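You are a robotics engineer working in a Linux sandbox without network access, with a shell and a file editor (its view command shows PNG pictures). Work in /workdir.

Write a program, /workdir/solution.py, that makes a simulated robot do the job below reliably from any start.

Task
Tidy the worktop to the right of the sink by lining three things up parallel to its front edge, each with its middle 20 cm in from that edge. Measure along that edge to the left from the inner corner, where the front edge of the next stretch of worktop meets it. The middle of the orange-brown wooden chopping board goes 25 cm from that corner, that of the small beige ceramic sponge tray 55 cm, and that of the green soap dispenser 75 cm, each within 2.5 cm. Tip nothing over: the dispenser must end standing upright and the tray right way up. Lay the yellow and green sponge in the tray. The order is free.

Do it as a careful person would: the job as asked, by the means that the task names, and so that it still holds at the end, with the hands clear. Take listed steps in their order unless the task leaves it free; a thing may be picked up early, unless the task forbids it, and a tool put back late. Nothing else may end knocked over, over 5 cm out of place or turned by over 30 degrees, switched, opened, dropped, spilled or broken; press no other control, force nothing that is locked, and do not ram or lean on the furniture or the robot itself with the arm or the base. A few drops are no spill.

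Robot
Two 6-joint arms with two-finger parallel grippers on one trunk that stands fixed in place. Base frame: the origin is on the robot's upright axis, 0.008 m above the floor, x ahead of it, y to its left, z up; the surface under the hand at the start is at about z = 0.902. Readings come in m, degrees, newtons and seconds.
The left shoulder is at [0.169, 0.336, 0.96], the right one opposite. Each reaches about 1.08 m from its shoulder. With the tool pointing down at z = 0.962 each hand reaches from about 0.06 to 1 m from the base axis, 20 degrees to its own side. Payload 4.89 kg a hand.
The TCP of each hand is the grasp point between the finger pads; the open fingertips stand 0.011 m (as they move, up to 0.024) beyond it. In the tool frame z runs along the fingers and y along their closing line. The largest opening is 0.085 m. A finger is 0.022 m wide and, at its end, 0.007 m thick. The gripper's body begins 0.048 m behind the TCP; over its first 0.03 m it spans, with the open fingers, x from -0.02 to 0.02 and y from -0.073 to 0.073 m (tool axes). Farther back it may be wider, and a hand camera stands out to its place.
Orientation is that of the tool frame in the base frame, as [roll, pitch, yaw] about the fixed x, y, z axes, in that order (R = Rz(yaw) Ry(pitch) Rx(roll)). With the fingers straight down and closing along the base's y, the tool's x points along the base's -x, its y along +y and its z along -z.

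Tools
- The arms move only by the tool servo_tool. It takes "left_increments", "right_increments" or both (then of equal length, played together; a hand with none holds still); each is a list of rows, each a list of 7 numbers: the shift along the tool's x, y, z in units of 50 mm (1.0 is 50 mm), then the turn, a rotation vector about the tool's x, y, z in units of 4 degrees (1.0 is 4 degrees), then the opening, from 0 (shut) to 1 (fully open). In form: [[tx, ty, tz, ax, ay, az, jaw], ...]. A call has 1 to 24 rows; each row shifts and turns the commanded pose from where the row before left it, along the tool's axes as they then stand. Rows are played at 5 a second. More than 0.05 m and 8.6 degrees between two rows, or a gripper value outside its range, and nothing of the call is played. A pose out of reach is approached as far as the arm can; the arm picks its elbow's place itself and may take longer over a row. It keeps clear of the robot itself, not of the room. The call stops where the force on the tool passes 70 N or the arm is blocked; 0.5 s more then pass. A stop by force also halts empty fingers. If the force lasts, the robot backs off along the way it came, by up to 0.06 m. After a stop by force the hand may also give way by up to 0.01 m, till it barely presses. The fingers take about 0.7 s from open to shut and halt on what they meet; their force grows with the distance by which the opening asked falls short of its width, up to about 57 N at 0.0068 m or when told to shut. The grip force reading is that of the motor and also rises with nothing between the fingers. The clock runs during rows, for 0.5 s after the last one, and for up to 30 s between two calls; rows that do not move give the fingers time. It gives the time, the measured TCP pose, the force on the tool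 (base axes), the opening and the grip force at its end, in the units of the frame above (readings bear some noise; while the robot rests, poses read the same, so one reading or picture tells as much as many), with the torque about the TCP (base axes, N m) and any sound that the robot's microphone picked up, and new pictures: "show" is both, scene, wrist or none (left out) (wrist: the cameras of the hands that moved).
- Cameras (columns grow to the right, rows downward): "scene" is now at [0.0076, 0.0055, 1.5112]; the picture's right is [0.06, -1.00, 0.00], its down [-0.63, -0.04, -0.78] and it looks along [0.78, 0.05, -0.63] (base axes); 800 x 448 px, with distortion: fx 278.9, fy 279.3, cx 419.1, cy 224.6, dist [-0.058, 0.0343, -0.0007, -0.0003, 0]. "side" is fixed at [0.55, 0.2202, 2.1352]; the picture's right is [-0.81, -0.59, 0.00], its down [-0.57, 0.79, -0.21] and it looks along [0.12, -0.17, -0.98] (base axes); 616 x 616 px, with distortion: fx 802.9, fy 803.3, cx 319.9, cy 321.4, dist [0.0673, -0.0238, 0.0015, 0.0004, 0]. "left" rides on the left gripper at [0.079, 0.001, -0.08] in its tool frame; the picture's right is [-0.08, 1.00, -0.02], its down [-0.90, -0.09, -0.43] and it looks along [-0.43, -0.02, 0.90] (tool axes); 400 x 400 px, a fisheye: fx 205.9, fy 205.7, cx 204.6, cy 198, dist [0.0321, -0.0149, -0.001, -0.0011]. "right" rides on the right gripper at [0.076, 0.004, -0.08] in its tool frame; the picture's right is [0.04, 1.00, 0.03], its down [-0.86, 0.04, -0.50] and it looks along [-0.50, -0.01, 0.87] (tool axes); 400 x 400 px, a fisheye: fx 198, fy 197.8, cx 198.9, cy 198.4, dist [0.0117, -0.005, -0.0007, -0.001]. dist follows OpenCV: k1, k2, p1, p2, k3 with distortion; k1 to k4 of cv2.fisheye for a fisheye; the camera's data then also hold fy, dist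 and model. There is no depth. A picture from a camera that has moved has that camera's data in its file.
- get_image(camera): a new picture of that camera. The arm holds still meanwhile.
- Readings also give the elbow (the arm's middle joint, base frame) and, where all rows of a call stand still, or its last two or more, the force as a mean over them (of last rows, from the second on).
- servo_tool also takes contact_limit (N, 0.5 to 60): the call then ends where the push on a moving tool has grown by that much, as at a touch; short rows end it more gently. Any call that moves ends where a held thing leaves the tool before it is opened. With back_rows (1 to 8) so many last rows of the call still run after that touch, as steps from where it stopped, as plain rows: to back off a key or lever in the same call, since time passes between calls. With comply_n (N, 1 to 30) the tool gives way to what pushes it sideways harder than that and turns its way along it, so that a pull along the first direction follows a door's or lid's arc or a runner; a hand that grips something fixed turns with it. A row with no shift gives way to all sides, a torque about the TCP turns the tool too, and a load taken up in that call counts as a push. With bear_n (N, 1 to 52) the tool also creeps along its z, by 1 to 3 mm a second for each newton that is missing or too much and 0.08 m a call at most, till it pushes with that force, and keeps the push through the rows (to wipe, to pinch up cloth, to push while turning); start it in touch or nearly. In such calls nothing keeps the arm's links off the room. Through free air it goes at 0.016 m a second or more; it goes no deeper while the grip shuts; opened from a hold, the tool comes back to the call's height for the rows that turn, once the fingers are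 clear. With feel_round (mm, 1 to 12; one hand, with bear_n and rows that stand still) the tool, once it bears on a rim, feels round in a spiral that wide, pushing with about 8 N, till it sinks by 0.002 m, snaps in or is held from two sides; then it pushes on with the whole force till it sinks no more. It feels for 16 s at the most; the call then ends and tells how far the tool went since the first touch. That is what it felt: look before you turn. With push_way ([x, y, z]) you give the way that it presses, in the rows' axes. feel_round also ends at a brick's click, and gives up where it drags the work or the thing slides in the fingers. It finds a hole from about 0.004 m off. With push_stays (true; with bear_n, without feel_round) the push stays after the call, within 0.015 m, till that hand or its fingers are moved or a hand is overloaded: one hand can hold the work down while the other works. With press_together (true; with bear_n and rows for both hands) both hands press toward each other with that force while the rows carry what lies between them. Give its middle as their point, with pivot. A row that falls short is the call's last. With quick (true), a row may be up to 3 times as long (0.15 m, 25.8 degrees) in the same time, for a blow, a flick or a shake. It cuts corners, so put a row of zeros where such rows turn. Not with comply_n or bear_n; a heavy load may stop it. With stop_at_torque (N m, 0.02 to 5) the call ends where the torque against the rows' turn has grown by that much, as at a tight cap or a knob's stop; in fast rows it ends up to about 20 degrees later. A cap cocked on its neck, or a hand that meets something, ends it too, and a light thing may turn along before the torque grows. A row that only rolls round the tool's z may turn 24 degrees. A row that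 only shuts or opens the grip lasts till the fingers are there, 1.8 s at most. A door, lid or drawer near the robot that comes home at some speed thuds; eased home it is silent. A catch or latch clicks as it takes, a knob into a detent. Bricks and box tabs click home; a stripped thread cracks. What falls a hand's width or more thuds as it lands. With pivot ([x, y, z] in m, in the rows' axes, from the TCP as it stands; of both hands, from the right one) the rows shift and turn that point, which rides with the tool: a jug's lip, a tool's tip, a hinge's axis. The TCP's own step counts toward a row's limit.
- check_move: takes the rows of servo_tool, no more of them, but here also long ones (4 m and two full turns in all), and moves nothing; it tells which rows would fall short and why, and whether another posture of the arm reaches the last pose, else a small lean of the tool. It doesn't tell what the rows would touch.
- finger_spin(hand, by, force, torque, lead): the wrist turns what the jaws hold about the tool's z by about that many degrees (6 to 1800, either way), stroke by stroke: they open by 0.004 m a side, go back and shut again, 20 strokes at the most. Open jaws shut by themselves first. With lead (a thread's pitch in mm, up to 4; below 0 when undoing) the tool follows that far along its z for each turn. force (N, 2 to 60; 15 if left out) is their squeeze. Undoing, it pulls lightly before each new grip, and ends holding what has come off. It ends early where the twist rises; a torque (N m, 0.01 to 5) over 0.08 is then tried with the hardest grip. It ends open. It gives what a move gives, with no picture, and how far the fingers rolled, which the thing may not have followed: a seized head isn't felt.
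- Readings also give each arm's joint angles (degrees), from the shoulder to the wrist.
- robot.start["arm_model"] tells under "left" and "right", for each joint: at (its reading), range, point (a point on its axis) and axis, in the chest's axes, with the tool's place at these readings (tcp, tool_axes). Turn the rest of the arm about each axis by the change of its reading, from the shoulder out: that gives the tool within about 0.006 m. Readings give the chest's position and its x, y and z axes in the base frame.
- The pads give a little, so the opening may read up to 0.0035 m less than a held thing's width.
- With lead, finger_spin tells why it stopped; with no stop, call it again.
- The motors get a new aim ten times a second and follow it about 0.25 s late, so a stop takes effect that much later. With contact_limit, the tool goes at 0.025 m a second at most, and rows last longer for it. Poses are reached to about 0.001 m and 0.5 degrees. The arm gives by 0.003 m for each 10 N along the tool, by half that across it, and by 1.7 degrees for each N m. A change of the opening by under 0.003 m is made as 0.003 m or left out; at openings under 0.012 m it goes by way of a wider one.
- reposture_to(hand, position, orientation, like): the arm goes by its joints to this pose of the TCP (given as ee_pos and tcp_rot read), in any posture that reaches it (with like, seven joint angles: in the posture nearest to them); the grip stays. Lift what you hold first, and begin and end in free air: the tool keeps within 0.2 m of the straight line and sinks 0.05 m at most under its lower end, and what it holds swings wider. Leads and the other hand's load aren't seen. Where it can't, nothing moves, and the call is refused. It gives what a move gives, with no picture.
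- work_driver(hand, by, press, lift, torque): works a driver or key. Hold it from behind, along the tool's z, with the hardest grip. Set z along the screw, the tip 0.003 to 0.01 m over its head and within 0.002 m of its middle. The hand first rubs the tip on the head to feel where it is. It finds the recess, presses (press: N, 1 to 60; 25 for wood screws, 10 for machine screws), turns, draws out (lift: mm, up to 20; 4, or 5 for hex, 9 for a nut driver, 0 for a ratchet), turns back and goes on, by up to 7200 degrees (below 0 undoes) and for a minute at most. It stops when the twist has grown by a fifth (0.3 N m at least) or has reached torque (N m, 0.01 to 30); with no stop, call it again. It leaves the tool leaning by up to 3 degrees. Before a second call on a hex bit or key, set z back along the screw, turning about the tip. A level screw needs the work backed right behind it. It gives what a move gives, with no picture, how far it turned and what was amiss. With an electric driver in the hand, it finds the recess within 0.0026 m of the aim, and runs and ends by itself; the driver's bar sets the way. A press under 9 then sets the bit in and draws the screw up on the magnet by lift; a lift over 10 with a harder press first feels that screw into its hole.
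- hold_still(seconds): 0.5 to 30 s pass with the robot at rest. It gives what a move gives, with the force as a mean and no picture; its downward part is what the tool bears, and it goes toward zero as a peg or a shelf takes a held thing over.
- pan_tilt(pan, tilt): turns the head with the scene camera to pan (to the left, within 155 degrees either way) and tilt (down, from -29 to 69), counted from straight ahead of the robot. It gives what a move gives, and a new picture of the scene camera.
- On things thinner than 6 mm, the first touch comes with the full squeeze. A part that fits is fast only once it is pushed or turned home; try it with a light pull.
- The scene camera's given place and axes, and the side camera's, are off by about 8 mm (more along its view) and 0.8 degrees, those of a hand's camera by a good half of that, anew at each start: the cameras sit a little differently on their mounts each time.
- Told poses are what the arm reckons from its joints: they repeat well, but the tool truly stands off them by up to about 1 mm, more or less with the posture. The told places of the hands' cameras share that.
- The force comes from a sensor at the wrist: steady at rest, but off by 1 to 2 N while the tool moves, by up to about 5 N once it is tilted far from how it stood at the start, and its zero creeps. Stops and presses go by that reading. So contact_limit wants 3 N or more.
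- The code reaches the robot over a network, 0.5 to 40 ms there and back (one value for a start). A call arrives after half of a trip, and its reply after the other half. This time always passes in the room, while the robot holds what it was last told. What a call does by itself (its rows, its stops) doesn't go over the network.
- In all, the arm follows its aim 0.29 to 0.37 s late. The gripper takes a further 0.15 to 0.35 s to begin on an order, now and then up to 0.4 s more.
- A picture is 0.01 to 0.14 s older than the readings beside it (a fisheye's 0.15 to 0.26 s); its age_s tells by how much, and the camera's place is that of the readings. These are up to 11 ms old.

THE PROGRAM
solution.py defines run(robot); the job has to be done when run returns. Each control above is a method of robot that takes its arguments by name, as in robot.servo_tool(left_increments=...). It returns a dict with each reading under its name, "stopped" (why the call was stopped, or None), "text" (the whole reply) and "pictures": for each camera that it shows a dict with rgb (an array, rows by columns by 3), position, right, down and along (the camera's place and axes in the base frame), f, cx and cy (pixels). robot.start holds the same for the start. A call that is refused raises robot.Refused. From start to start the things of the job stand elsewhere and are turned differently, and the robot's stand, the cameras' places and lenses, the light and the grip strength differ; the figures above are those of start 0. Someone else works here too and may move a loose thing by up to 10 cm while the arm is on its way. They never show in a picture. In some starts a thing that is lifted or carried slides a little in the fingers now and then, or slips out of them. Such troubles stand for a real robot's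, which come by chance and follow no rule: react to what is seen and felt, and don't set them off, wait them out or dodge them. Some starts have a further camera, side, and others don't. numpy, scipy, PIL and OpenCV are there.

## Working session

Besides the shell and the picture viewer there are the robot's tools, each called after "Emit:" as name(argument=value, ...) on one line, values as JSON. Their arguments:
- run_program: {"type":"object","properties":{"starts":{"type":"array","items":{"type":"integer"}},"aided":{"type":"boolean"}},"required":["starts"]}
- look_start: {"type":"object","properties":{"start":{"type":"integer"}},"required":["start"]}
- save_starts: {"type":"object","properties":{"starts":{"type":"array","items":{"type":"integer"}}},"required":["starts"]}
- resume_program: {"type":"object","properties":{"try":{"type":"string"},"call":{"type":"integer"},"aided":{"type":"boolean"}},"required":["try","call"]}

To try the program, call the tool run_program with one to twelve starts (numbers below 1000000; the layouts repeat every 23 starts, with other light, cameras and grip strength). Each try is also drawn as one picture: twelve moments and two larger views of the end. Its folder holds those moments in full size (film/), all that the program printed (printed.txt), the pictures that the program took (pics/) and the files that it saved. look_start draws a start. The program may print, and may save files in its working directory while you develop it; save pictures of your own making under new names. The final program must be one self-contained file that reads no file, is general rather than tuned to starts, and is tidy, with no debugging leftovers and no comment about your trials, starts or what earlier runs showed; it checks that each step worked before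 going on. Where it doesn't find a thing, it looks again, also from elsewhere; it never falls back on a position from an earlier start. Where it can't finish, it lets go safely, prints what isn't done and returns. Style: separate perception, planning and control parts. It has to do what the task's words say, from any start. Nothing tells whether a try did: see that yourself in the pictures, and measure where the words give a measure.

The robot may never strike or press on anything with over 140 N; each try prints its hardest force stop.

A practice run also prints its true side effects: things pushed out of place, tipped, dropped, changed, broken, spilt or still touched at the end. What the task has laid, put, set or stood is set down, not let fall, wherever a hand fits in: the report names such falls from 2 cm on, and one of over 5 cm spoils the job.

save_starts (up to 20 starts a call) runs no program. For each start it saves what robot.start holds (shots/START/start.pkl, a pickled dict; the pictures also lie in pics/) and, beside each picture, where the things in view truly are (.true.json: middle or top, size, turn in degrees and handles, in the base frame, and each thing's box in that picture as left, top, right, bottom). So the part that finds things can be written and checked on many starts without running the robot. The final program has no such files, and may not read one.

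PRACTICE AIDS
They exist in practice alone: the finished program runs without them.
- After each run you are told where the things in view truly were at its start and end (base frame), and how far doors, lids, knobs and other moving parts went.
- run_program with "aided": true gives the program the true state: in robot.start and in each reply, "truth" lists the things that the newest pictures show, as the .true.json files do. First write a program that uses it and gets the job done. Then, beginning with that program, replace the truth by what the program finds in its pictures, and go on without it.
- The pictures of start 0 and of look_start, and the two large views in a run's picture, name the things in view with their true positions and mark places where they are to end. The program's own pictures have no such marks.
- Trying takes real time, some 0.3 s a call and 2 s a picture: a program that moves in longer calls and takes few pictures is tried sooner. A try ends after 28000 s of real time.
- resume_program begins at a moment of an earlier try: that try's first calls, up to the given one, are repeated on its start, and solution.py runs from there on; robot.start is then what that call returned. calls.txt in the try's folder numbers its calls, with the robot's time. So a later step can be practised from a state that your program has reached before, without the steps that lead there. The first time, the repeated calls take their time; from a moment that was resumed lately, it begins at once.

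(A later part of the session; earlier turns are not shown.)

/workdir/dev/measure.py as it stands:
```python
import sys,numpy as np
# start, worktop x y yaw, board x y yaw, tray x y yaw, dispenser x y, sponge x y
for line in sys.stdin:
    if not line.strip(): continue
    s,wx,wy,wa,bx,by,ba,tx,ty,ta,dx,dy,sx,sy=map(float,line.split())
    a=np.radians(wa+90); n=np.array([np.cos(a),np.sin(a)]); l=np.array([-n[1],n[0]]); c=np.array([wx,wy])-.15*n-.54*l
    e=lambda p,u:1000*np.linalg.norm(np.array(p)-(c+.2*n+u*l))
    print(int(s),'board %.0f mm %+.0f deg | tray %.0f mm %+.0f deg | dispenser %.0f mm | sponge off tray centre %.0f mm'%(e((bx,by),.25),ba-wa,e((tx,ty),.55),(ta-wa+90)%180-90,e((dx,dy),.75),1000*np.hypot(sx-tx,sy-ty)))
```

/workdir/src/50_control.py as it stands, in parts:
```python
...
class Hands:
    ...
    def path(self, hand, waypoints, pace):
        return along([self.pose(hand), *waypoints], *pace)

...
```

View /workdir/dev/m.png

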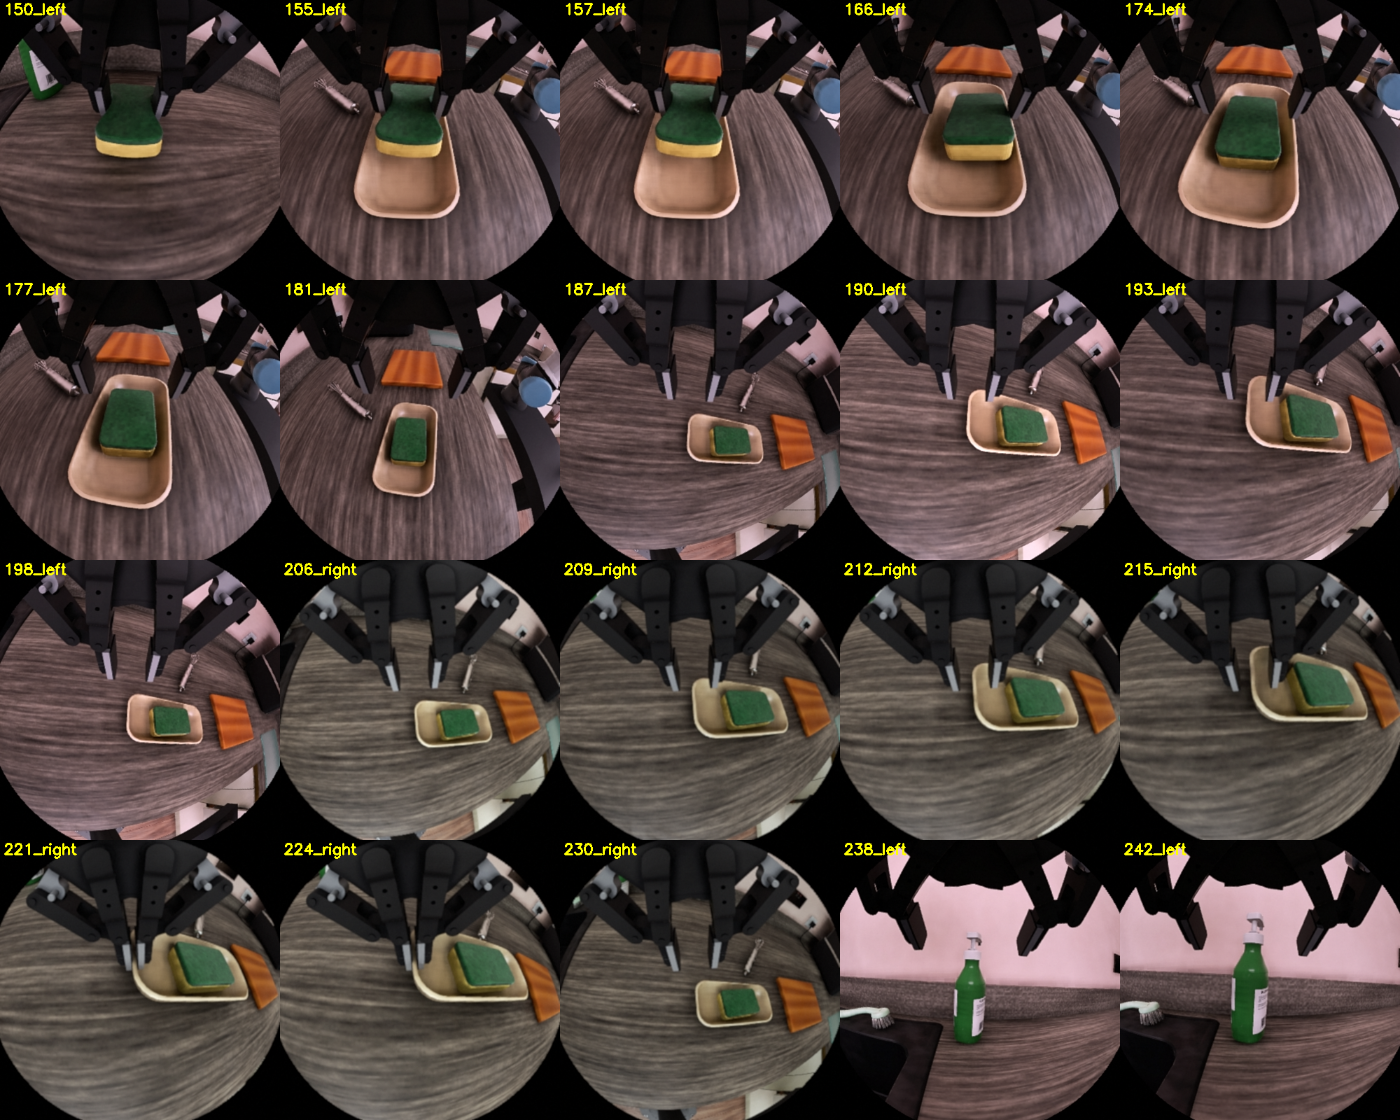

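Emit:
run_program(starts=[112,113,114,115,116,117,118,119,120,121,122], aided=false)

```text
start 112: the program ran to its end; ended at 307 s after 228 calls; force stops 0; side effects: none; picture: runs/024_start112/film.png
truly, at the start (base frame, m): soap dispenser middle [0.765, 0.24, 0.998], turned 146.0 degrees; sink worktop top [0.506, -0.075, 0.914], turned -90.0 degrees; wooden chopping board middle [0.583, -0.132, 0.923], turned -70.0 degrees; sponge tray middle [0.657, 0.121, 0.927], turned -86.0 degrees; sponge middle [0.888, 0.148, 0.927]; soap dispenser pump middle [0.773, 0.235, 1.103], slid to -0.0 (shut 0.0, open 0.013); whisk middle [0.775, -0.135, 0.929], turned -41.0 degrees
truly, at the end (base frame, m): soap dispenser middle [0.554, 0.129, 0.998], turned 148.0 degrees; sink worktop top [0.506, -0.075, 0.914], turned -90.0 degrees; wooden chopping board middle [0.556, -0.368, 0.923], turned -91.0 degrees; sponge tray middle [0.552, -0.064, 0.927], turned -90.0 degrees; sponge middle [0.552, -0.062, 0.931]; mixer tap spout middle [0.836, 0.722, 1.176], turned to 42.0 degrees (shut 0.0, open 60.0)
truly, parts that move: soap dispenser pump slides from 0 (shut) to 13 (open) mm: -0 at the start, -0 to -0 on the way, -0 at the end; mixer tap spout turns from 0 (shut) to 60 (open) degrees: 42 at the start, 42 to 42 on the way, 42 at the end; worktop socket left switch turns from -10 (shut) to 10 (open) degrees: 10 at the start, 10 to 10 on the way, 10 at the end; worktop socket right switch turns from -10 (shut) to 10 (open) degrees: 10 at the start, 10 to 10 on the way, 10 at the end; air fryer heat dial turns from 0 (shut) to 240 (open) degrees: 0 at the start, 0 to 0 on the way, 0 at the end
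Everything is in its place.

start 113: the program ran to its end; ended at 277 s after 203 calls; force stops 0; side effects: none; picture: runs/024_start113/film.png
truly, at the start (base frame, m): soap dispenser middle [0.855, 0.177, 0.984], turned 49.0 degrees; sink worktop top [0.399, -0.102, 0.901], turned -93.0 degrees; wooden chopping board middle [0.347, -0.221, 0.909], turned -73.0 degrees; sponge tray middle [0.714, 0.139, 0.914], turned -89.0 degrees; sponge middle [0.75, -0.267, 0.914]; mixer tap spout middle [0.767, 0.677, 1.163], turned to 42.0 degrees (shut 0.0, open 60.0); worktop socket left switch middle [0.859, -0.476, 1.128], turned to 10.0 degrees (shut -10.0, open 10.0); worktop socket right switch middle [0.858, -0.498, 1.128], turned to 10.0 degrees (shut -10.0, open 10.0); whisk middle [0.676, -0.097, 0.915], turned -135.0 degrees
truly, at the end (base frame, m): soap dispenser middle [0.458, 0.105, 0.984], turned 49.0 degrees; sink worktop top [0.399, -0.102, 0.901], turned -93.0 degrees; wooden chopping board middle [0.436, -0.395, 0.909], turned -93.0 degrees; sponge tray middle [0.452, -0.096, 0.914], turned -92.0 degrees; sponge middle [0.448, -0.095, 0.918]; mixer tap spout middle [0.767, 0.677, 1.163], turned to 42.0 degrees (shut 0.0, open 60.0); worktop socket left switch middle [0.859, -0.476, 1.128], turned to 10.0 degrees (shut -10.0, open 10.0); worktop socket right switch middle [0.858, -0.498, 1.128], turned to 10.0 degrees (shut -10.0, open 10.0)
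truly, parts that move: mixer tap spout turns from 0 (shut) to 60 (open) degrees: 42 at the start, 42 to 42 on the way, 42 at the end; worktop socket left switch turns from -10 (shut) to 10 (open) degrees: 10 at the start, 10 to 10 on the way, 10 at the end; worktop socket right switch turns from -10 (shut) to 10 (open) degrees: 10 at the start, 10 to 10 on the way, 10 at the end; soap dispenser pump slides from 0 (shut) to 13 (open) mm: -0 at the start, -0 to -0 on the way, -0 at the end; air fryer heat dial turns from 0 (shut) to 240 (open) degrees: 0 at the start, 0 to 0 on the way, 0 at the end
Everything is in its place.

start 114: the program ran to its end; ended at 274 s after 201 calls; force stops 0; side effects: none; picture: runs/024_start114/film.png
truly, at the start (base frame, m): soap dispenser middle [0.794, 0.26, 0.986], turned 35.0 degrees; sink worktop top [0.39, -0.068, 0.902], turned -88.0 degrees; wooden chopping board middle [0.394, -0.191, 0.911], turned -68.0 degrees; sponge tray middle [0.573, 0.206, 0.915], turned -84.0 degrees; sponge middle [0.737, -0.046, 0.915]; soap dispenser pump middle [0.786, 0.255, 1.091], slid to -0.0 (shut 0.0, open 0.013); whisk middle [0.629, -0.077, 0.917], turned -100.0 degrees; worktop socket left switch middle [0.877, -0.406, 1.13], turned to 10.0 degrees (shut -10.0, open 10.0); worktop socket right switch middle [0.878, -0.428, 1.13], turned to 10.0 degrees (shut -10.0, open 10.0)
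truly, at the end (base frame, m): soap dispenser middle [0.434, 0.144, 0.986], turned 37.0 degrees; sink worktop top [0.39, -0.068, 0.902], turned -88.0 degrees; wooden chopping board middle [0.45, -0.357, 0.911], turned -89.0 degrees; sponge tray middle [0.442, -0.057, 0.915], turned -88.0 degrees; sponge middle [0.442, -0.058, 0.919]; soap dispenser pump middle [0.426, 0.138, 1.091], slid to -0.0 (shut 0.0, open 0.013); mixer tap spout middle [0.699, 0.738, 1.164], turned to 42.0 degrees (shut 0.0, open 60.0); dish brush middle [0.774, 0.513, 0.924], turned -77.0 degrees
truly, parts that move: soap dispenser pump slides from 0 (shut) to 13 (open) mm: -0 at the start, -0 to -0 on the way, -0 at the end; worktop socket left switch turns from -10 (shut) to 10 (open) degrees: 10 at the start, 10 to 10 on the way, 10 at the end; worktop socket right switch turns from -10 (shut) to 10 (open) degrees: 10 at the start, 10 to 10 on the way, 10 at the end; mixer tap spout turns from 0 (shut) to 60 (open) degrees: 42 at the start, 42 to 42 on the way, 42 at the end; tap lever turns from 0 (shut) to 40 (open) degrees: 0 at the start, 0 to 0 on the way, 0 at the end
Everything is in its place.

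start 115: the program ran to its end; ended at 328 s after 246 calls; force stops 0; side effects: none; picture: runs/024_start115/film.png
truly, at the start (base frame, m): soap dispenser middle [0.962, 0.234, 0.985], turned -16.0 degrees; sink worktop top [0.565, -0.089, 0.902], turned -94.0 degrees; wooden chopping board middle [0.578, -0.168, 0.91], turned -74.0 degrees; sponge tray middle [0.781, 0.169, 0.915], turned -90.0 degrees; sponge middle [0.957, 0.011, 0.915]; whisk middle [0.786, -0.185, 0.916], turned -56.0 degrees
truly, at the end (base frame, m): soap dispenser middle [0.633, 0.115, 0.985], turned -10.0 degrees; sink worktop top [0.565, -0.089, 0.902], turned -94.0 degrees; wooden chopping board middle [0.596, -0.382, 0.91], turned -94.0 degrees; sponge tray middle [0.618, -0.081, 0.915], turned -94.0 degrees; sponge middle [0.618, -0.082, 0.919]
truly, parts that move: worktop socket right switch turns from -10 (shut) to 10 (open) degrees: 10 at the start, 10 to 10 on the way, 10 at the end; soap dispenser pump slides from 0 (shut) to 13 (open) mm: -0 at the start, -0 to -0 on the way, -0 at the end; air fryer heat dial turns from 0 (shut) to 240 (open) degrees: 0 at the start, 0 to 0 on the way, 0 at the end; tap lever turns from 0 (shut) to 40 (open) degrees: 0 at the start, 0 to 0 on the way, 0 at the end
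Starting again with the chopping board: it lies elsewhere now
Everything is in its place.

start 116: the program ran to its end; ended at 275 s after 202 calls; force stops 0; side effects: none; picture: runs/024_start116/film.png
truly, at the start (base frame, m): soap dispenser middle [0.804, 0.283, 1.001], turned -65.0 degrees; sink worktop top [0.541, -0.074, 0.918], turned -85.0 degrees; wooden chopping board middle [0.588, -0.151, 0.926], turned -65.0 degrees; sponge tray middle [0.765, 0.144, 0.93], turned -81.0 degrees; sponge middle [0.896, 0.014, 0.931]; whisk middle [0.82, -0.151, 0.931], turned -61.0 degrees; soap dispenser pump middle [0.8, 0.292, 1.106], slid to -0.0 (shut 0.0, open 0.013)
truly, at the end (base frame, m): soap dispenser middle [0.566, 0.136, 1.001], turned -64.0 degrees; sink worktop top [0.541, -0.074, 0.918], turned -85.0 degrees; wooden chopping board middle [0.615, -0.358, 0.926], turned -86.0 degrees; sponge tray middle [0.592, -0.062, 0.93], turned -84.0 degrees; sponge middle [0.592, -0.064, 0.935]; mixer tap spout middle [0.809, 0.746, 1.179], turned to 42.0 degrees (shut 0.0, open 60.0); soap dispenser pump middle [0.562, 0.145, 1.106], slid to -0.0 (shut 0.0, open 0.013); glass worktop saver middle [0.372, -0.85, 0.92], turned -85.0 degrees
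truly, parts that move: soap dispenser pump slides from 0 (shut) to 13 (open) mm: -0 at the start, -0 to -0 on the way, -0 at the end; mixer tap spout turns from 0 (shut) to 60 (open) degrees: 42 at the start, 42 to 42 on the way, 42 at the end; worktop socket left switch turns from -10 (shut) to 10 (open) degrees: 10 at the start, 10 to 10 on the way, 10 at the end; worktop socket right switch turns from -10 (shut) to 10 (open) degrees: 10 at the start, 10 to 10 on the way, 10 at the end
Everything is in its place.

start 117: the program ran to its end; ended at 328 s after 234 calls; force stops 0; side effects: none; picture: runs/024_start117/film.png
truly, at the start (base frame, m): soap dispenser middle [0.936, 0.18, 0.997], turned 145.0 degrees; sink worktop top [0.516, -0.031, 0.914], turned -92.0 degrees; wooden chopping board middle [0.568, -0.03, 0.922], turned -72.0 degrees; sponge tray middle [0.76, 0.144, 0.927], turned -88.0 degrees; sponge middle [0.886, -0.221, 0.927]
truly, at the end (base frame, m): soap dispenser middle [0.575, 0.178, 0.997], turned 150.0 degrees; sink worktop top [0.516, -0.031, 0.914], turned -92.0 degrees; wooden chopping board middle [0.558, -0.323, 0.922], turned -92.0 degrees; sponge tray middle [0.567, -0.023, 0.927], turned -91.0 degrees; sponge middle [0.566, -0.026, 0.931]; air fryer heat dial middle [0.55, -0.902, 1.149], turned to 0.0 degrees (shut 0.0, open 240.0); glass worktop saver middle [0.262, -0.783, 0.916], turned -92.0 degrees; soap dispenser pump middle [0.583, 0.173, 1.102], slid to -0.0 (shut 0.0, open 0.013)
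truly, parts that move: worktop socket left switch turns from -10 (shut) to 10 (open) degrees: 10 at the start, 10 to 10 on the way, 10 at the end; worktop socket right switch turns from -10 (shut) to 10 (open) degrees: 10 at the start, 10 to 10 on the way, 10 at the end; soap dispenser pump slides from 0 (shut) to 13 (open) mm: -0 at the start, -0 to -0 on the way, -0 at the end; air fryer heat dial turns from 0 (shut) to 240 (open) degrees: 0 at the start, 0 to 0 on the way, 0 at the end
Everything is in its place.

start 118: the program ran to its end; ended at 332 s after 241 calls; force stops 0; side effects: none; picture: runs/024_start118/film.png
truly, at the start (base frame, m): soap dispenser middle [0.811, 0.11, 0.99], turned 80.0 degrees; sink worktop top [0.458, -0.12, 0.906], turned -97.0 degrees; wooden chopping board middle [0.417, -0.183, 0.915], turned -77.0 degrees; sponge tray middle [0.654, 0.098, 0.919], turned -93.0 degrees; sponge middle [0.81, -0.203, 0.919]; soap dispenser pump middle [0.809, 0.1, 1.095], slid to -0.0 (shut 0.0, open 0.013); whisk middle [0.66, -0.138, 0.922], turned -101.0 degrees; worktop socket left switch middle [0.892, -0.524, 1.134], turned to 10.0 degrees (shut -10.0, open 10.0); worktop socket right switch middle [0.889, -0.546, 1.134], turned to 10.0 degrees (shut -10.0, open 10.0)
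truly, at the end (base frame, m): soap dispenser middle [0.528, 0.082, 0.99], turned 79.0 degrees; sink worktop top [0.458, -0.12, 0.906], turned -97.0 degrees; wooden chopping board middle [0.476, -0.414, 0.915], turned -97.0 degrees; sponge tray middle [0.511, -0.118, 0.919], turned -96.0 degrees; sponge middle [0.511, -0.118, 0.923]
truly, parts that move: soap dispenser pump slides from 0 (shut) to 13 (open) mm: -0 at the start, -0 to -0 on the way, -0 at the end; worktop socket left switch turns from -10 (shut) to 10 (open) degrees: 10 at the start, 10 to 10 on the way, 10 at the end; worktop socket right switch turns from -10 (shut) to 10 (open) degrees: 10 at the start, 10 to 10 on the way, 10 at the end; baking cupboard door turns from 0 (shut) to 100 (open) degrees: 0 at the start, 0 to 0 on the way, 0 at the end
Starting again with the sponge: the tray lies elsewhere now
Everything is in its place.

start 119: the program ran to its end; ended at 287 s after 200 calls; force stops 0; side effects: none; picture: runs/024_start119/film.png
truly, at the start (base frame, m): soap dispenser middle [0.884, 0.254, 0.99], turned 72.0 degrees; sink worktop top [0.473, -0.048, 0.907], turned -88.0 degrees; wooden chopping board middle [0.496, -0.094, 0.915], turned -68.0 degrees; sponge tray middle [0.628, 0.192, 0.92], turned -84.0 degrees; sponge middle [0.9, -0.113, 0.92]; whisk middle [0.736, -0.13, 0.921], turned -94.0 degrees; soap dispenser pump middle [0.881, 0.245, 1.095], slid to -0.0 (shut 0.0, open 0.013); worktop socket left switch middle [0.964, -0.381, 1.134], turned to 10.0 degrees (shut -10.0, open 10.0); worktop socket right switch middle [0.965, -0.403, 1.134], turned to 10.0 degrees (shut -10.0, open 10.0)
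truly, at the end (base frame, m): soap dispenser middle [0.514, 0.163, 0.99], turned 72.0 degrees; sink worktop top [0.473, -0.048, 0.907], turned -88.0 degrees; wooden chopping board middle [0.535, -0.336, 0.915], turned -89.0 degrees; sponge tray middle [0.524, -0.038, 0.92], turned -88.0 degrees; sponge middle [0.525, -0.038, 0.924]; mixer tap spout middle [0.774, 0.761, 1.168], turned to 42.0 degrees (shut 0.0, open 60.0); soap dispenser pump middle [0.511, 0.153, 1.095], slid to -0.0 (shut 0.0, open 0.013); air fryer heat dial middle [0.567, -0.915, 1.141], turned to 0.0 degrees (shut 0.0, open 240.0); glass worktop saver middle [0.271, -0.816, 0.909], turned -88.0 degrees
truly, parts that move: soap dispenser pump slides from 0 (shut) to 13 (open) mm: -0 at the start, -0 to -0 on the way, -0 at the end; worktop socket left switch turns from -10 (shut) to 10 (open) degrees: 10 at the start, 10 to 10 on the way, 10 at the end; worktop socket right switch turns from -10 (shut) to 10 (open) degrees: 10 at the start, 10 to 10 on the way, 10 at the end; mixer tap spout turns from 0 (shut) to 60 (open) degrees: 42 at the start, 42 to 42 on the way, 42 at the end; air fryer heat dial turns from 0 (shut) to 240 (open) degrees: 0 at the start, 0 to 0 on the way, 0 at the end; baking cupboard door turns from 0 (shut) to 100 (open) degrees: 0 at the start, 0 to 0 on the way, 0 at the end
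Everything is in its place.

start 120: the program ran to its end; ended at 277 s after 200 calls; force stops 0; side effects: none; picture: runs/024_start120/film.png
truly, at the start (base frame, m): soap dispenser middle [0.869, 0.211, 0.996], turned -5.0 degrees; sink worktop top [0.467, -0.057, 0.912], turned -93.0 degrees; wooden chopping board middle [0.494, -0.28, 0.921], turned -73.0 degrees; sponge tray middle [0.687, 0.178, 0.925], turned -89.0 degrees; sponge middle [0.861, -0.075, 0.925]; soap dispenser pump middle [0.859, 0.211, 1.1], slid to -0.0 (shut 0.0, open 0.013); whisk middle [0.75, -0.105, 0.927], turned -43.0 degrees
truly, at the end (base frame, m): soap dispenser middle [0.526, 0.152, 0.996], turned -1.0 degrees; sink worktop top [0.467, -0.057, 0.912], turned -93.0 degrees; wooden chopping board middle [0.502, -0.347, 0.921], turned -93.0 degrees; sponge tray middle [0.518, -0.048, 0.925], turned -92.0 degrees; sponge middle [0.518, -0.049, 0.929]; soap dispenser pump middle [0.516, 0.153, 1.1], slid to -0.0 (shut 0.0, open 0.013); air fryer heat dial middle [0.484, -0.929, 1.147], turned to 0.0 degrees (shut 0.0, open 240.0); mixer tap spout middle [0.838, 0.722, 1.174], turned to 42.0 degrees (shut 0.0, open 60.0)
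truly, parts that move: soap dispenser pump slides from 0 (shut) to 13 (open) mm: -0 at the start, -0 to -0 on the way, -0 at the end; mixer tap spout turns from 0 (shut) to 60 (open) degrees: 42 at the start, 42 to 42 on the way, 42 at the end; worktop socket left switch turns from -10 (shut) to 10 (open) degrees: 10 at the start, 10 to 10 on the way, 10 at the end; worktop socket right switch turns from -10 (shut) to 10 (open) degrees: 10 at the start, 10 to 10 on the way, 10 at the end; air fryer heat dial turns from 0 (shut) to 240 (open) degrees: 0 at the start, 0 to 0 on the way, 0 at the end
Everything is in its place.

start 121: the program ran to its end; ended at 264 s after 196 calls; force stops 0; side effects: none; picture: runs/024_start121/film.png
truly, at the start (base frame, m): soap dispenser middle [0.921, 0.305, 0.997], turned 113.0 degrees; sink worktop top [0.491, -0.027, 0.913], turned -91.0 degrees; wooden chopping board middle [0.464, -0.319, 0.922], turned -71.0 degrees; sponge tray middle [0.683, 0.243, 0.926], turned -87.0 degrees; sponge middle [0.858, 0.207, 0.926]; whisk middle [0.744, -0.047, 0.928], turned -131.0 degrees
truly, at the end (base frame, m): soap dispenser middle [0.543, 0.179, 0.997], turned 113.0 degrees; sink worktop top [0.491, -0.027, 0.913], turned -91.0 degrees; wooden chopping board middle [0.537, -0.32, 0.922], turned -92.0 degrees; sponge tray middle [0.545, -0.021, 0.926], turned -91.0 degrees; sponge middle [0.545, -0.022, 0.93]; air fryer heat dial middle [0.535, -0.898, 1.148], turned to 0.0 degrees (shut 0.0, open 240.0); soap dispenser pump middle [0.547, 0.17, 1.102], slid to -0.0 (shut 0.0, open 0.013); glass worktop saver middle [0.246, -0.782, 0.916], turned -91.0 degrees
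truly, parts that move: worktop socket left switch turns from -10 (shut) to 10 (open) degrees: 10 at the start, 10 to 10 on the way, 10 at the end; worktop socket right switch turns from -10 (shut) to 10 (open) degrees: 10 at the start, 10 to 10 on the way, 10 at the end; soap dispenser pump slides from 0 (shut) to 13 (open) mm: -0 at the start, -0 to -0 on the way, -0 at the end; air fryer heat dial turns from 0 (shut) to 240 (open) degrees: 0 at the start, 0 to 0 on the way, 0 at the end; tap lever turns from 0 (shut) to 40 (open) degrees: 0 at the start, 0 to 0 on the way, 0 at the end
Everything is in its place.

start 122: the program ran to its end; ended at 287 s after 201 calls; force stops 0; side effects: none; picture: runs/024_start122/film.png
truly, at the start (base frame, m): soap dispenser middle [0.813, 0.339, 0.998], turned -71.0 degrees; sink worktop top [0.442, -0.028, 0.915], turned -89.0 degrees; wooden chopping board middle [0.524, -0.131, 0.923], turned -69.0 degrees; sponge tray middle [0.627, 0.247, 0.928], turned -85.0 degrees; sponge middle [0.85, 0.017, 0.928]; whisk middle [0.707, -0.028, 0.929], turned -124.0 degrees; soap dispenser pump middle [0.81, 0.349, 1.103], slid to -0.0 (shut 0.0, open 0.013); worktop socket left switch middle [0.929, -0.367, 1.142], turned to 10.0 degrees (shut -10.0, open 10.0)
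truly, at the end (base frame, m): soap dispenser middle [0.478, 0.185, 0.998], turned -76.0 degrees; sink worktop top [0.442, -0.028, 0.915], turned -89.0 degrees; wooden chopping board middle [0.502, -0.314, 0.923], turned -88.0 degrees; sponge tray middle [0.489, -0.012, 0.928], turned -88.0 degrees; sponge middle [0.488, -0.015, 0.932]; soap dispenser pump middle [0.475, 0.194, 1.103], slid to -0.0 (shut 0.0, open 0.013); mixer tap spout middle [0.753, 0.777, 1.176], turned to 42.0 degrees (shut 0.0, open 60.0); air fryer heat dial middle [0.525, -0.896, 1.149], turned to 0.0 degrees (shut 0.0, open 240.0); glass worktop saver middle [0.231, -0.793, 0.917], turned -89.0 degrees
truly, parts that move: soap dispenser pump slides from 0 (shut) to 13 (open) mm: -0 at the start, -0 to -0 on the way, -0 at the end; worktop socket left switch turns from -10 (shut) to 10 (open) degrees: 10 at the start, 10 to 10 on the way, 10 at the end; mixer tap spout turns from 0 (shut) to 60 (open) degrees: 42 at the start, 42 to 42 on the way, 42 at the end; worktop socket right switch turns from -10 (shut) to 10 (open) degrees: 10 at the start, 10 to 10 on the way, 10 at the end; air fryer heat dial turns from 0 (shut) to 240 (open) degrees: 0 at the start, 0 to 0 on the way, 0 at the end; tap lever turns from 0 (shut) to 40 (open) degrees: 0 at the start, 0 to 0 on the way, 0 at the end
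Everything is in its place.
```

```bash
cd /workdir && python dev/measure.py <<'E'
112 .506 -.075 -90 .556 -.368 -91 .552 -.064 -90 .554 .129 .552 -.062
113 .399 -.102 -93 .436 -.395 -93 .452 -.096 -92 .458 .105 .448 -.095
114 .39 -.068 -88 .45 -.357 -89 .442 -.057 -88 .434 .144 .442 -.058
115 .565 -.089 -94 .596 -.382 -94 .618 -.081 -94 .633 .115 .618 -.082
116 .541 -.074 -85 .615 -.358 -86 .592 -.062 -84 .566 .136 .592 -.064
117 .516 -.031 -92 .558 -.323 -92 .567 -.023 -91 .575 .178 .566 -.026
118 .458 -.12 -97 .476 -.414 -97 .511 -.118 -96 .528 .082 .511 -.118
119 .473 -.048 -88 .535 -.336 -89 .524 -.038 -88 .514 .163 .525 -.038
120 .467 -.057 -93 .502 -.347 -93 .518 -.048 -92 .526 .152 .518 -.049
121 .491 -.027 -91 .537 -.32 -92 .545 -.021 -91 .543 .179 .545 -.022
122 .442 -.028 -89 .502 -.314 -88 .489 -.012 -88 .478 .185 .488 -.015
E
cmp solution.py runs/024_start122/solution.py && cmp solution.py runs/023_start100/solution.py && echo same file; cat runs/02[34]_*/printed.txt | sort | uniq -c
```

```text
112 board 3 mm -1 deg | tray 4 mm +0 deg | dispenser 6 mm | sponge off tray centre 2 mm
113 board 2 mm +0 deg | tray 3 mm +1 deg | dispenser 2 mm | sponge off tray centre 4 mm
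114 board 1 mm -1 deg | tray 2 mm +0 deg | dispenser 1 mm | sponge off tray centre 1 mm
115 board 1 mm +0 deg | tray 3 mm +0 deg | dispenser 4 mm | sponge off tray centre 1 mm
116 board 1 mm -1 deg | tray 3 mm +1 deg | dispenser 7 mm | sponge off tray centre 2 mm
117 board 2 mm +0 deg | tray 1 mm +1 deg | dispenser 2 mm | sponge off tray centre 3 mm
118 board 4 mm +0 deg | tray 3 mm +1 deg | dispenser 5 mm | sponge off tray centre 0 mm
119 board 2 mm -1 deg | tray 2 mm +0 deg | dispenser 2 mm | sponge off tray centre 1 mm
120 board 2 mm +0 deg | tray 2 mm +1 deg | dispenser 3 mm | sponge off tray centre 1 mm
121 board 2 mm -1 deg | tray 5 mm +0 deg | dispenser 4 mm | sponge off tray centre 1 mm
122 board 6 mm +1 deg | tray 6 mm +1 deg | dispenser 11 mm | sponge off tray centre 3 mm
same file
     23 Everything is in its place.
      5 Starting again with the chopping board: it lies elsewhere now
      1 Starting again with the sponge tray: it doesn't show where it was
      1 Starting again with the sponge tray: it slipped out of the fingers
      1 Starting again with the sponge: the tray lies elsewhere now
```

View /workdir/runs/024_start118/film.png

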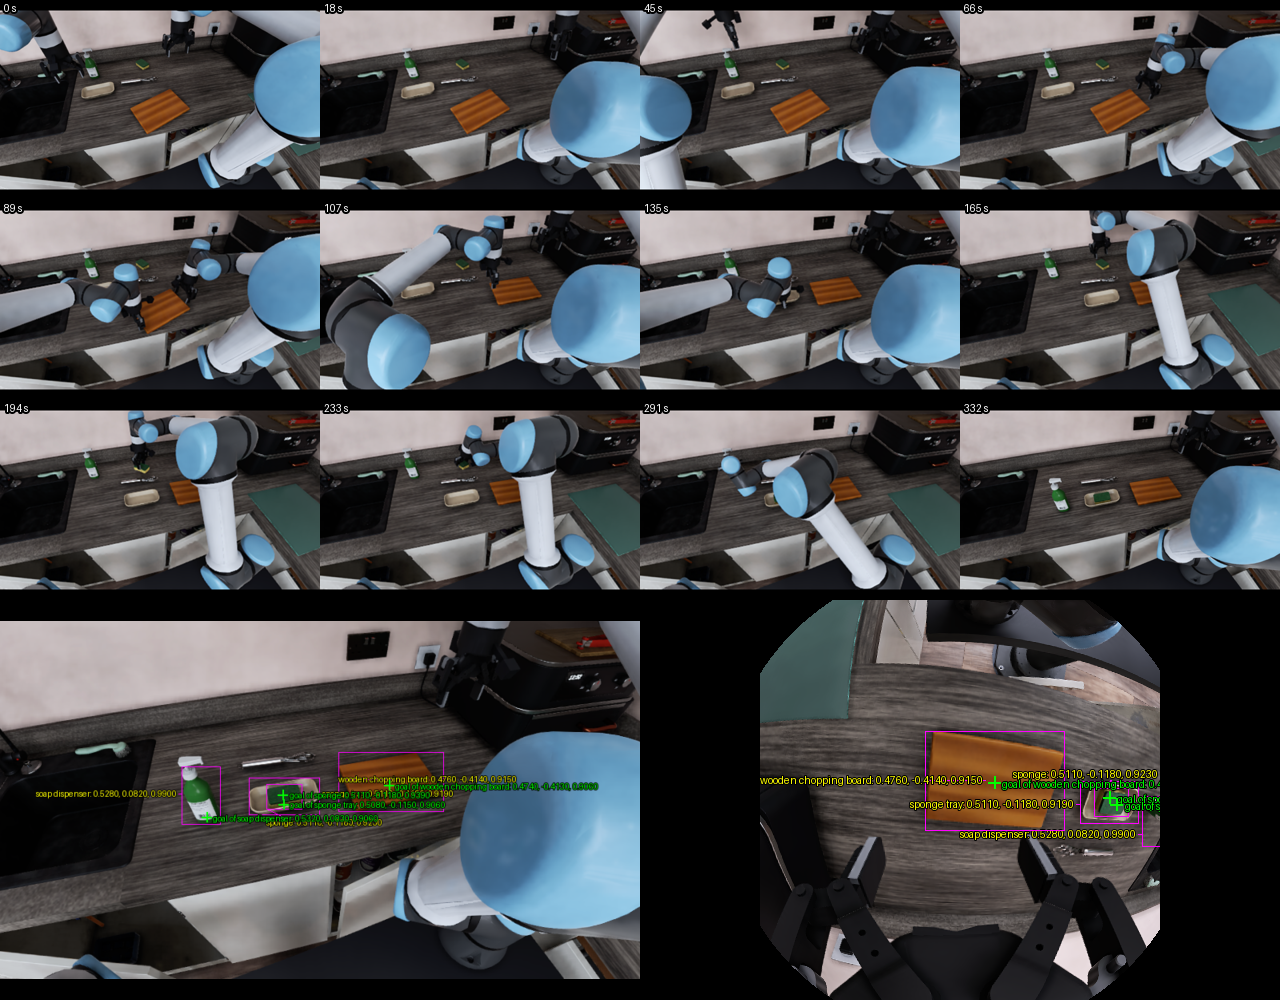

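```bash
cd /workdir && python - <<'E'
import cv2,numpy as np,glob,os
fs=[f for f in sorted(glob.glob('runs/024_start118/pics/*.png')) if 125<int(os.path.basename(f)[:3])<225]
ims=[]
for f in fs[:24]:
    im=cv2.imread(f)[::-1,::-1].copy(); cv2.putText(im,os.path.basename(f)[:-4],(5,20),0,.7,(0,255,255),2); ims.append(cv2.resize(im,(250,250)))
while len(ims)%6: ims.append(0*ims[0])
cv2.imwrite('dev/m.png',np.vstack([np.hstack(ims[i:i+6]) for i in range(0,len(ims),6)]))
rows=[]
for r in ['023_start102','023_start107','023_start109','023_start111','024_start115']:
    fs=sorted(glob.glob(f'runs/{r}/film/*'))
    rows.append(np.hstack([cv2.putText(cv2.resize(cv2.imread(f),(320,180)),r[-3:]+' '+os.path.basename(f)[:12],(3,14),0,.5,(0,255,255),1) for f in fs[:5]]))
cv2.imwrite('dev/m2.png',np.vstack(rows))
E
```

```text
(no output)
```

View /workdir/dev/m.png

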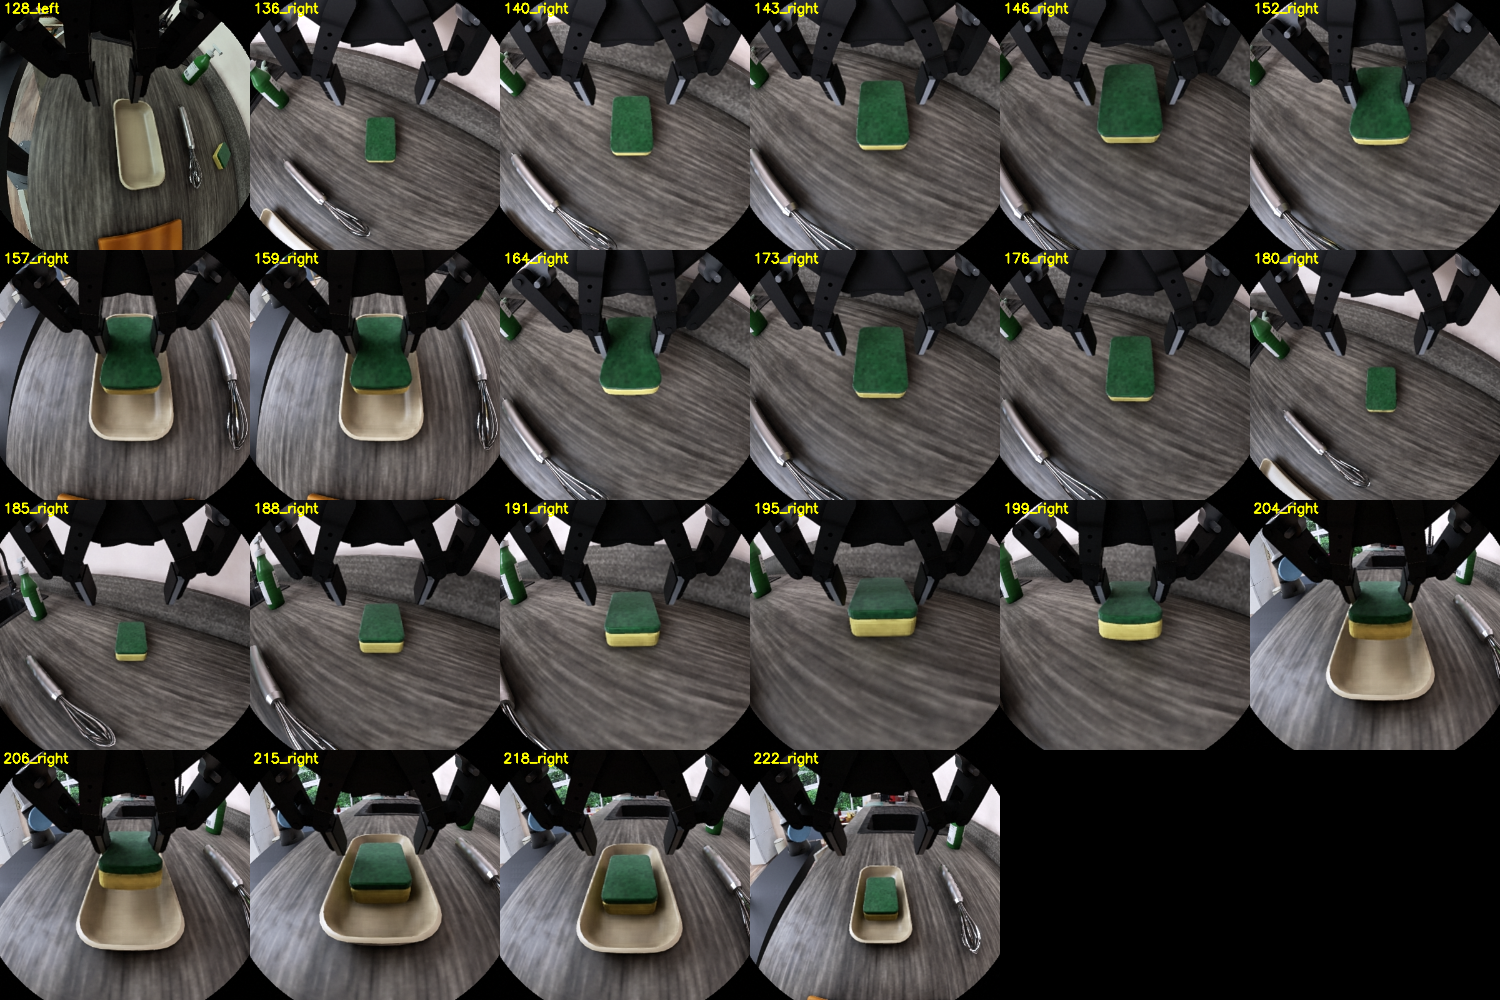

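View /workdir/dev/m2.png

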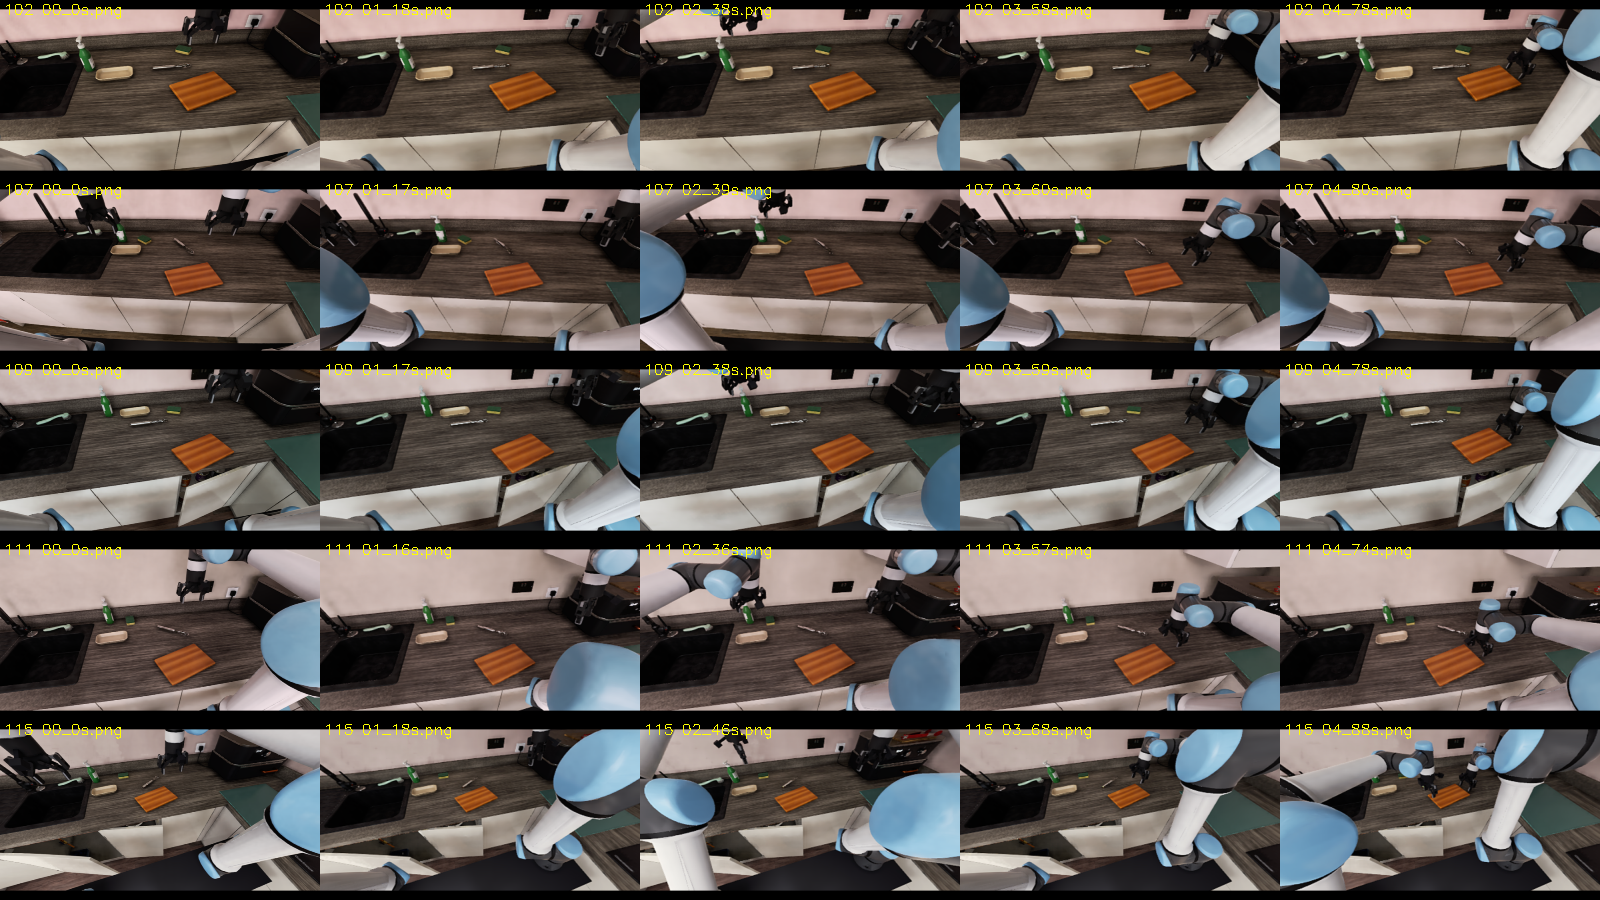

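```bash
cd /workdir && cat runs/024_start118/pics/159_right.json | tr -d ' \n' | cut -c1-900; echo; cat runs/024_start118/pics/000_right.json | tr -d ' \n' | cut -c1-900
```

```text
{"position":[0.5053,-0.1968,1.0553],"right":[-0.995,0.0792,0.0604],"down":[0.0974,0.9022,0.4202],"along":[-0.0212,0.424,-0.9054],"f":207.4,"cx":200.6,"cy":199.2,"fy":207.2,"dist":[0.0413,-0.0171,-0.0007,-0.0008],"model":"fisheye","age_s":0.185}

{"position":[0.4541,-0.3162,1.2182],"right":[-0.0183,0.9975,0.0691],"down":[0.908,-0.0124,0.4187],"along":[0.4185,0.0704,-0.9055],"f":207.4,"cx":200.6,"cy":199.2,"fy":207.2,"dist":[0.0413,-0.0171,-0.0007,-0.0008],"model":"fisheye","age_s":0.158}
```

Emit:
save_starts(starts=[106,107,115,118])

```text
shots/106: start.pkl, pics/000_scene.true.json, pics/000_right.true.json, pics/000_left.true.json, pics/000_side.true.json
shots/107: start.pkl, pics/000_scene.true.json, pics/000_right.true.json, pics/000_left.true.json, pics/000_side.true.json
shots/115: start.pkl, pics/000_scene.true.json, pics/000_right.true.json, pics/000_left.true.json, pics/000_side.true.json
shots/118: start.pkl, pics/000_scene.true.json, pics/000_right.true.json, pics/000_left.true.json, pics/000_side.true.json
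```

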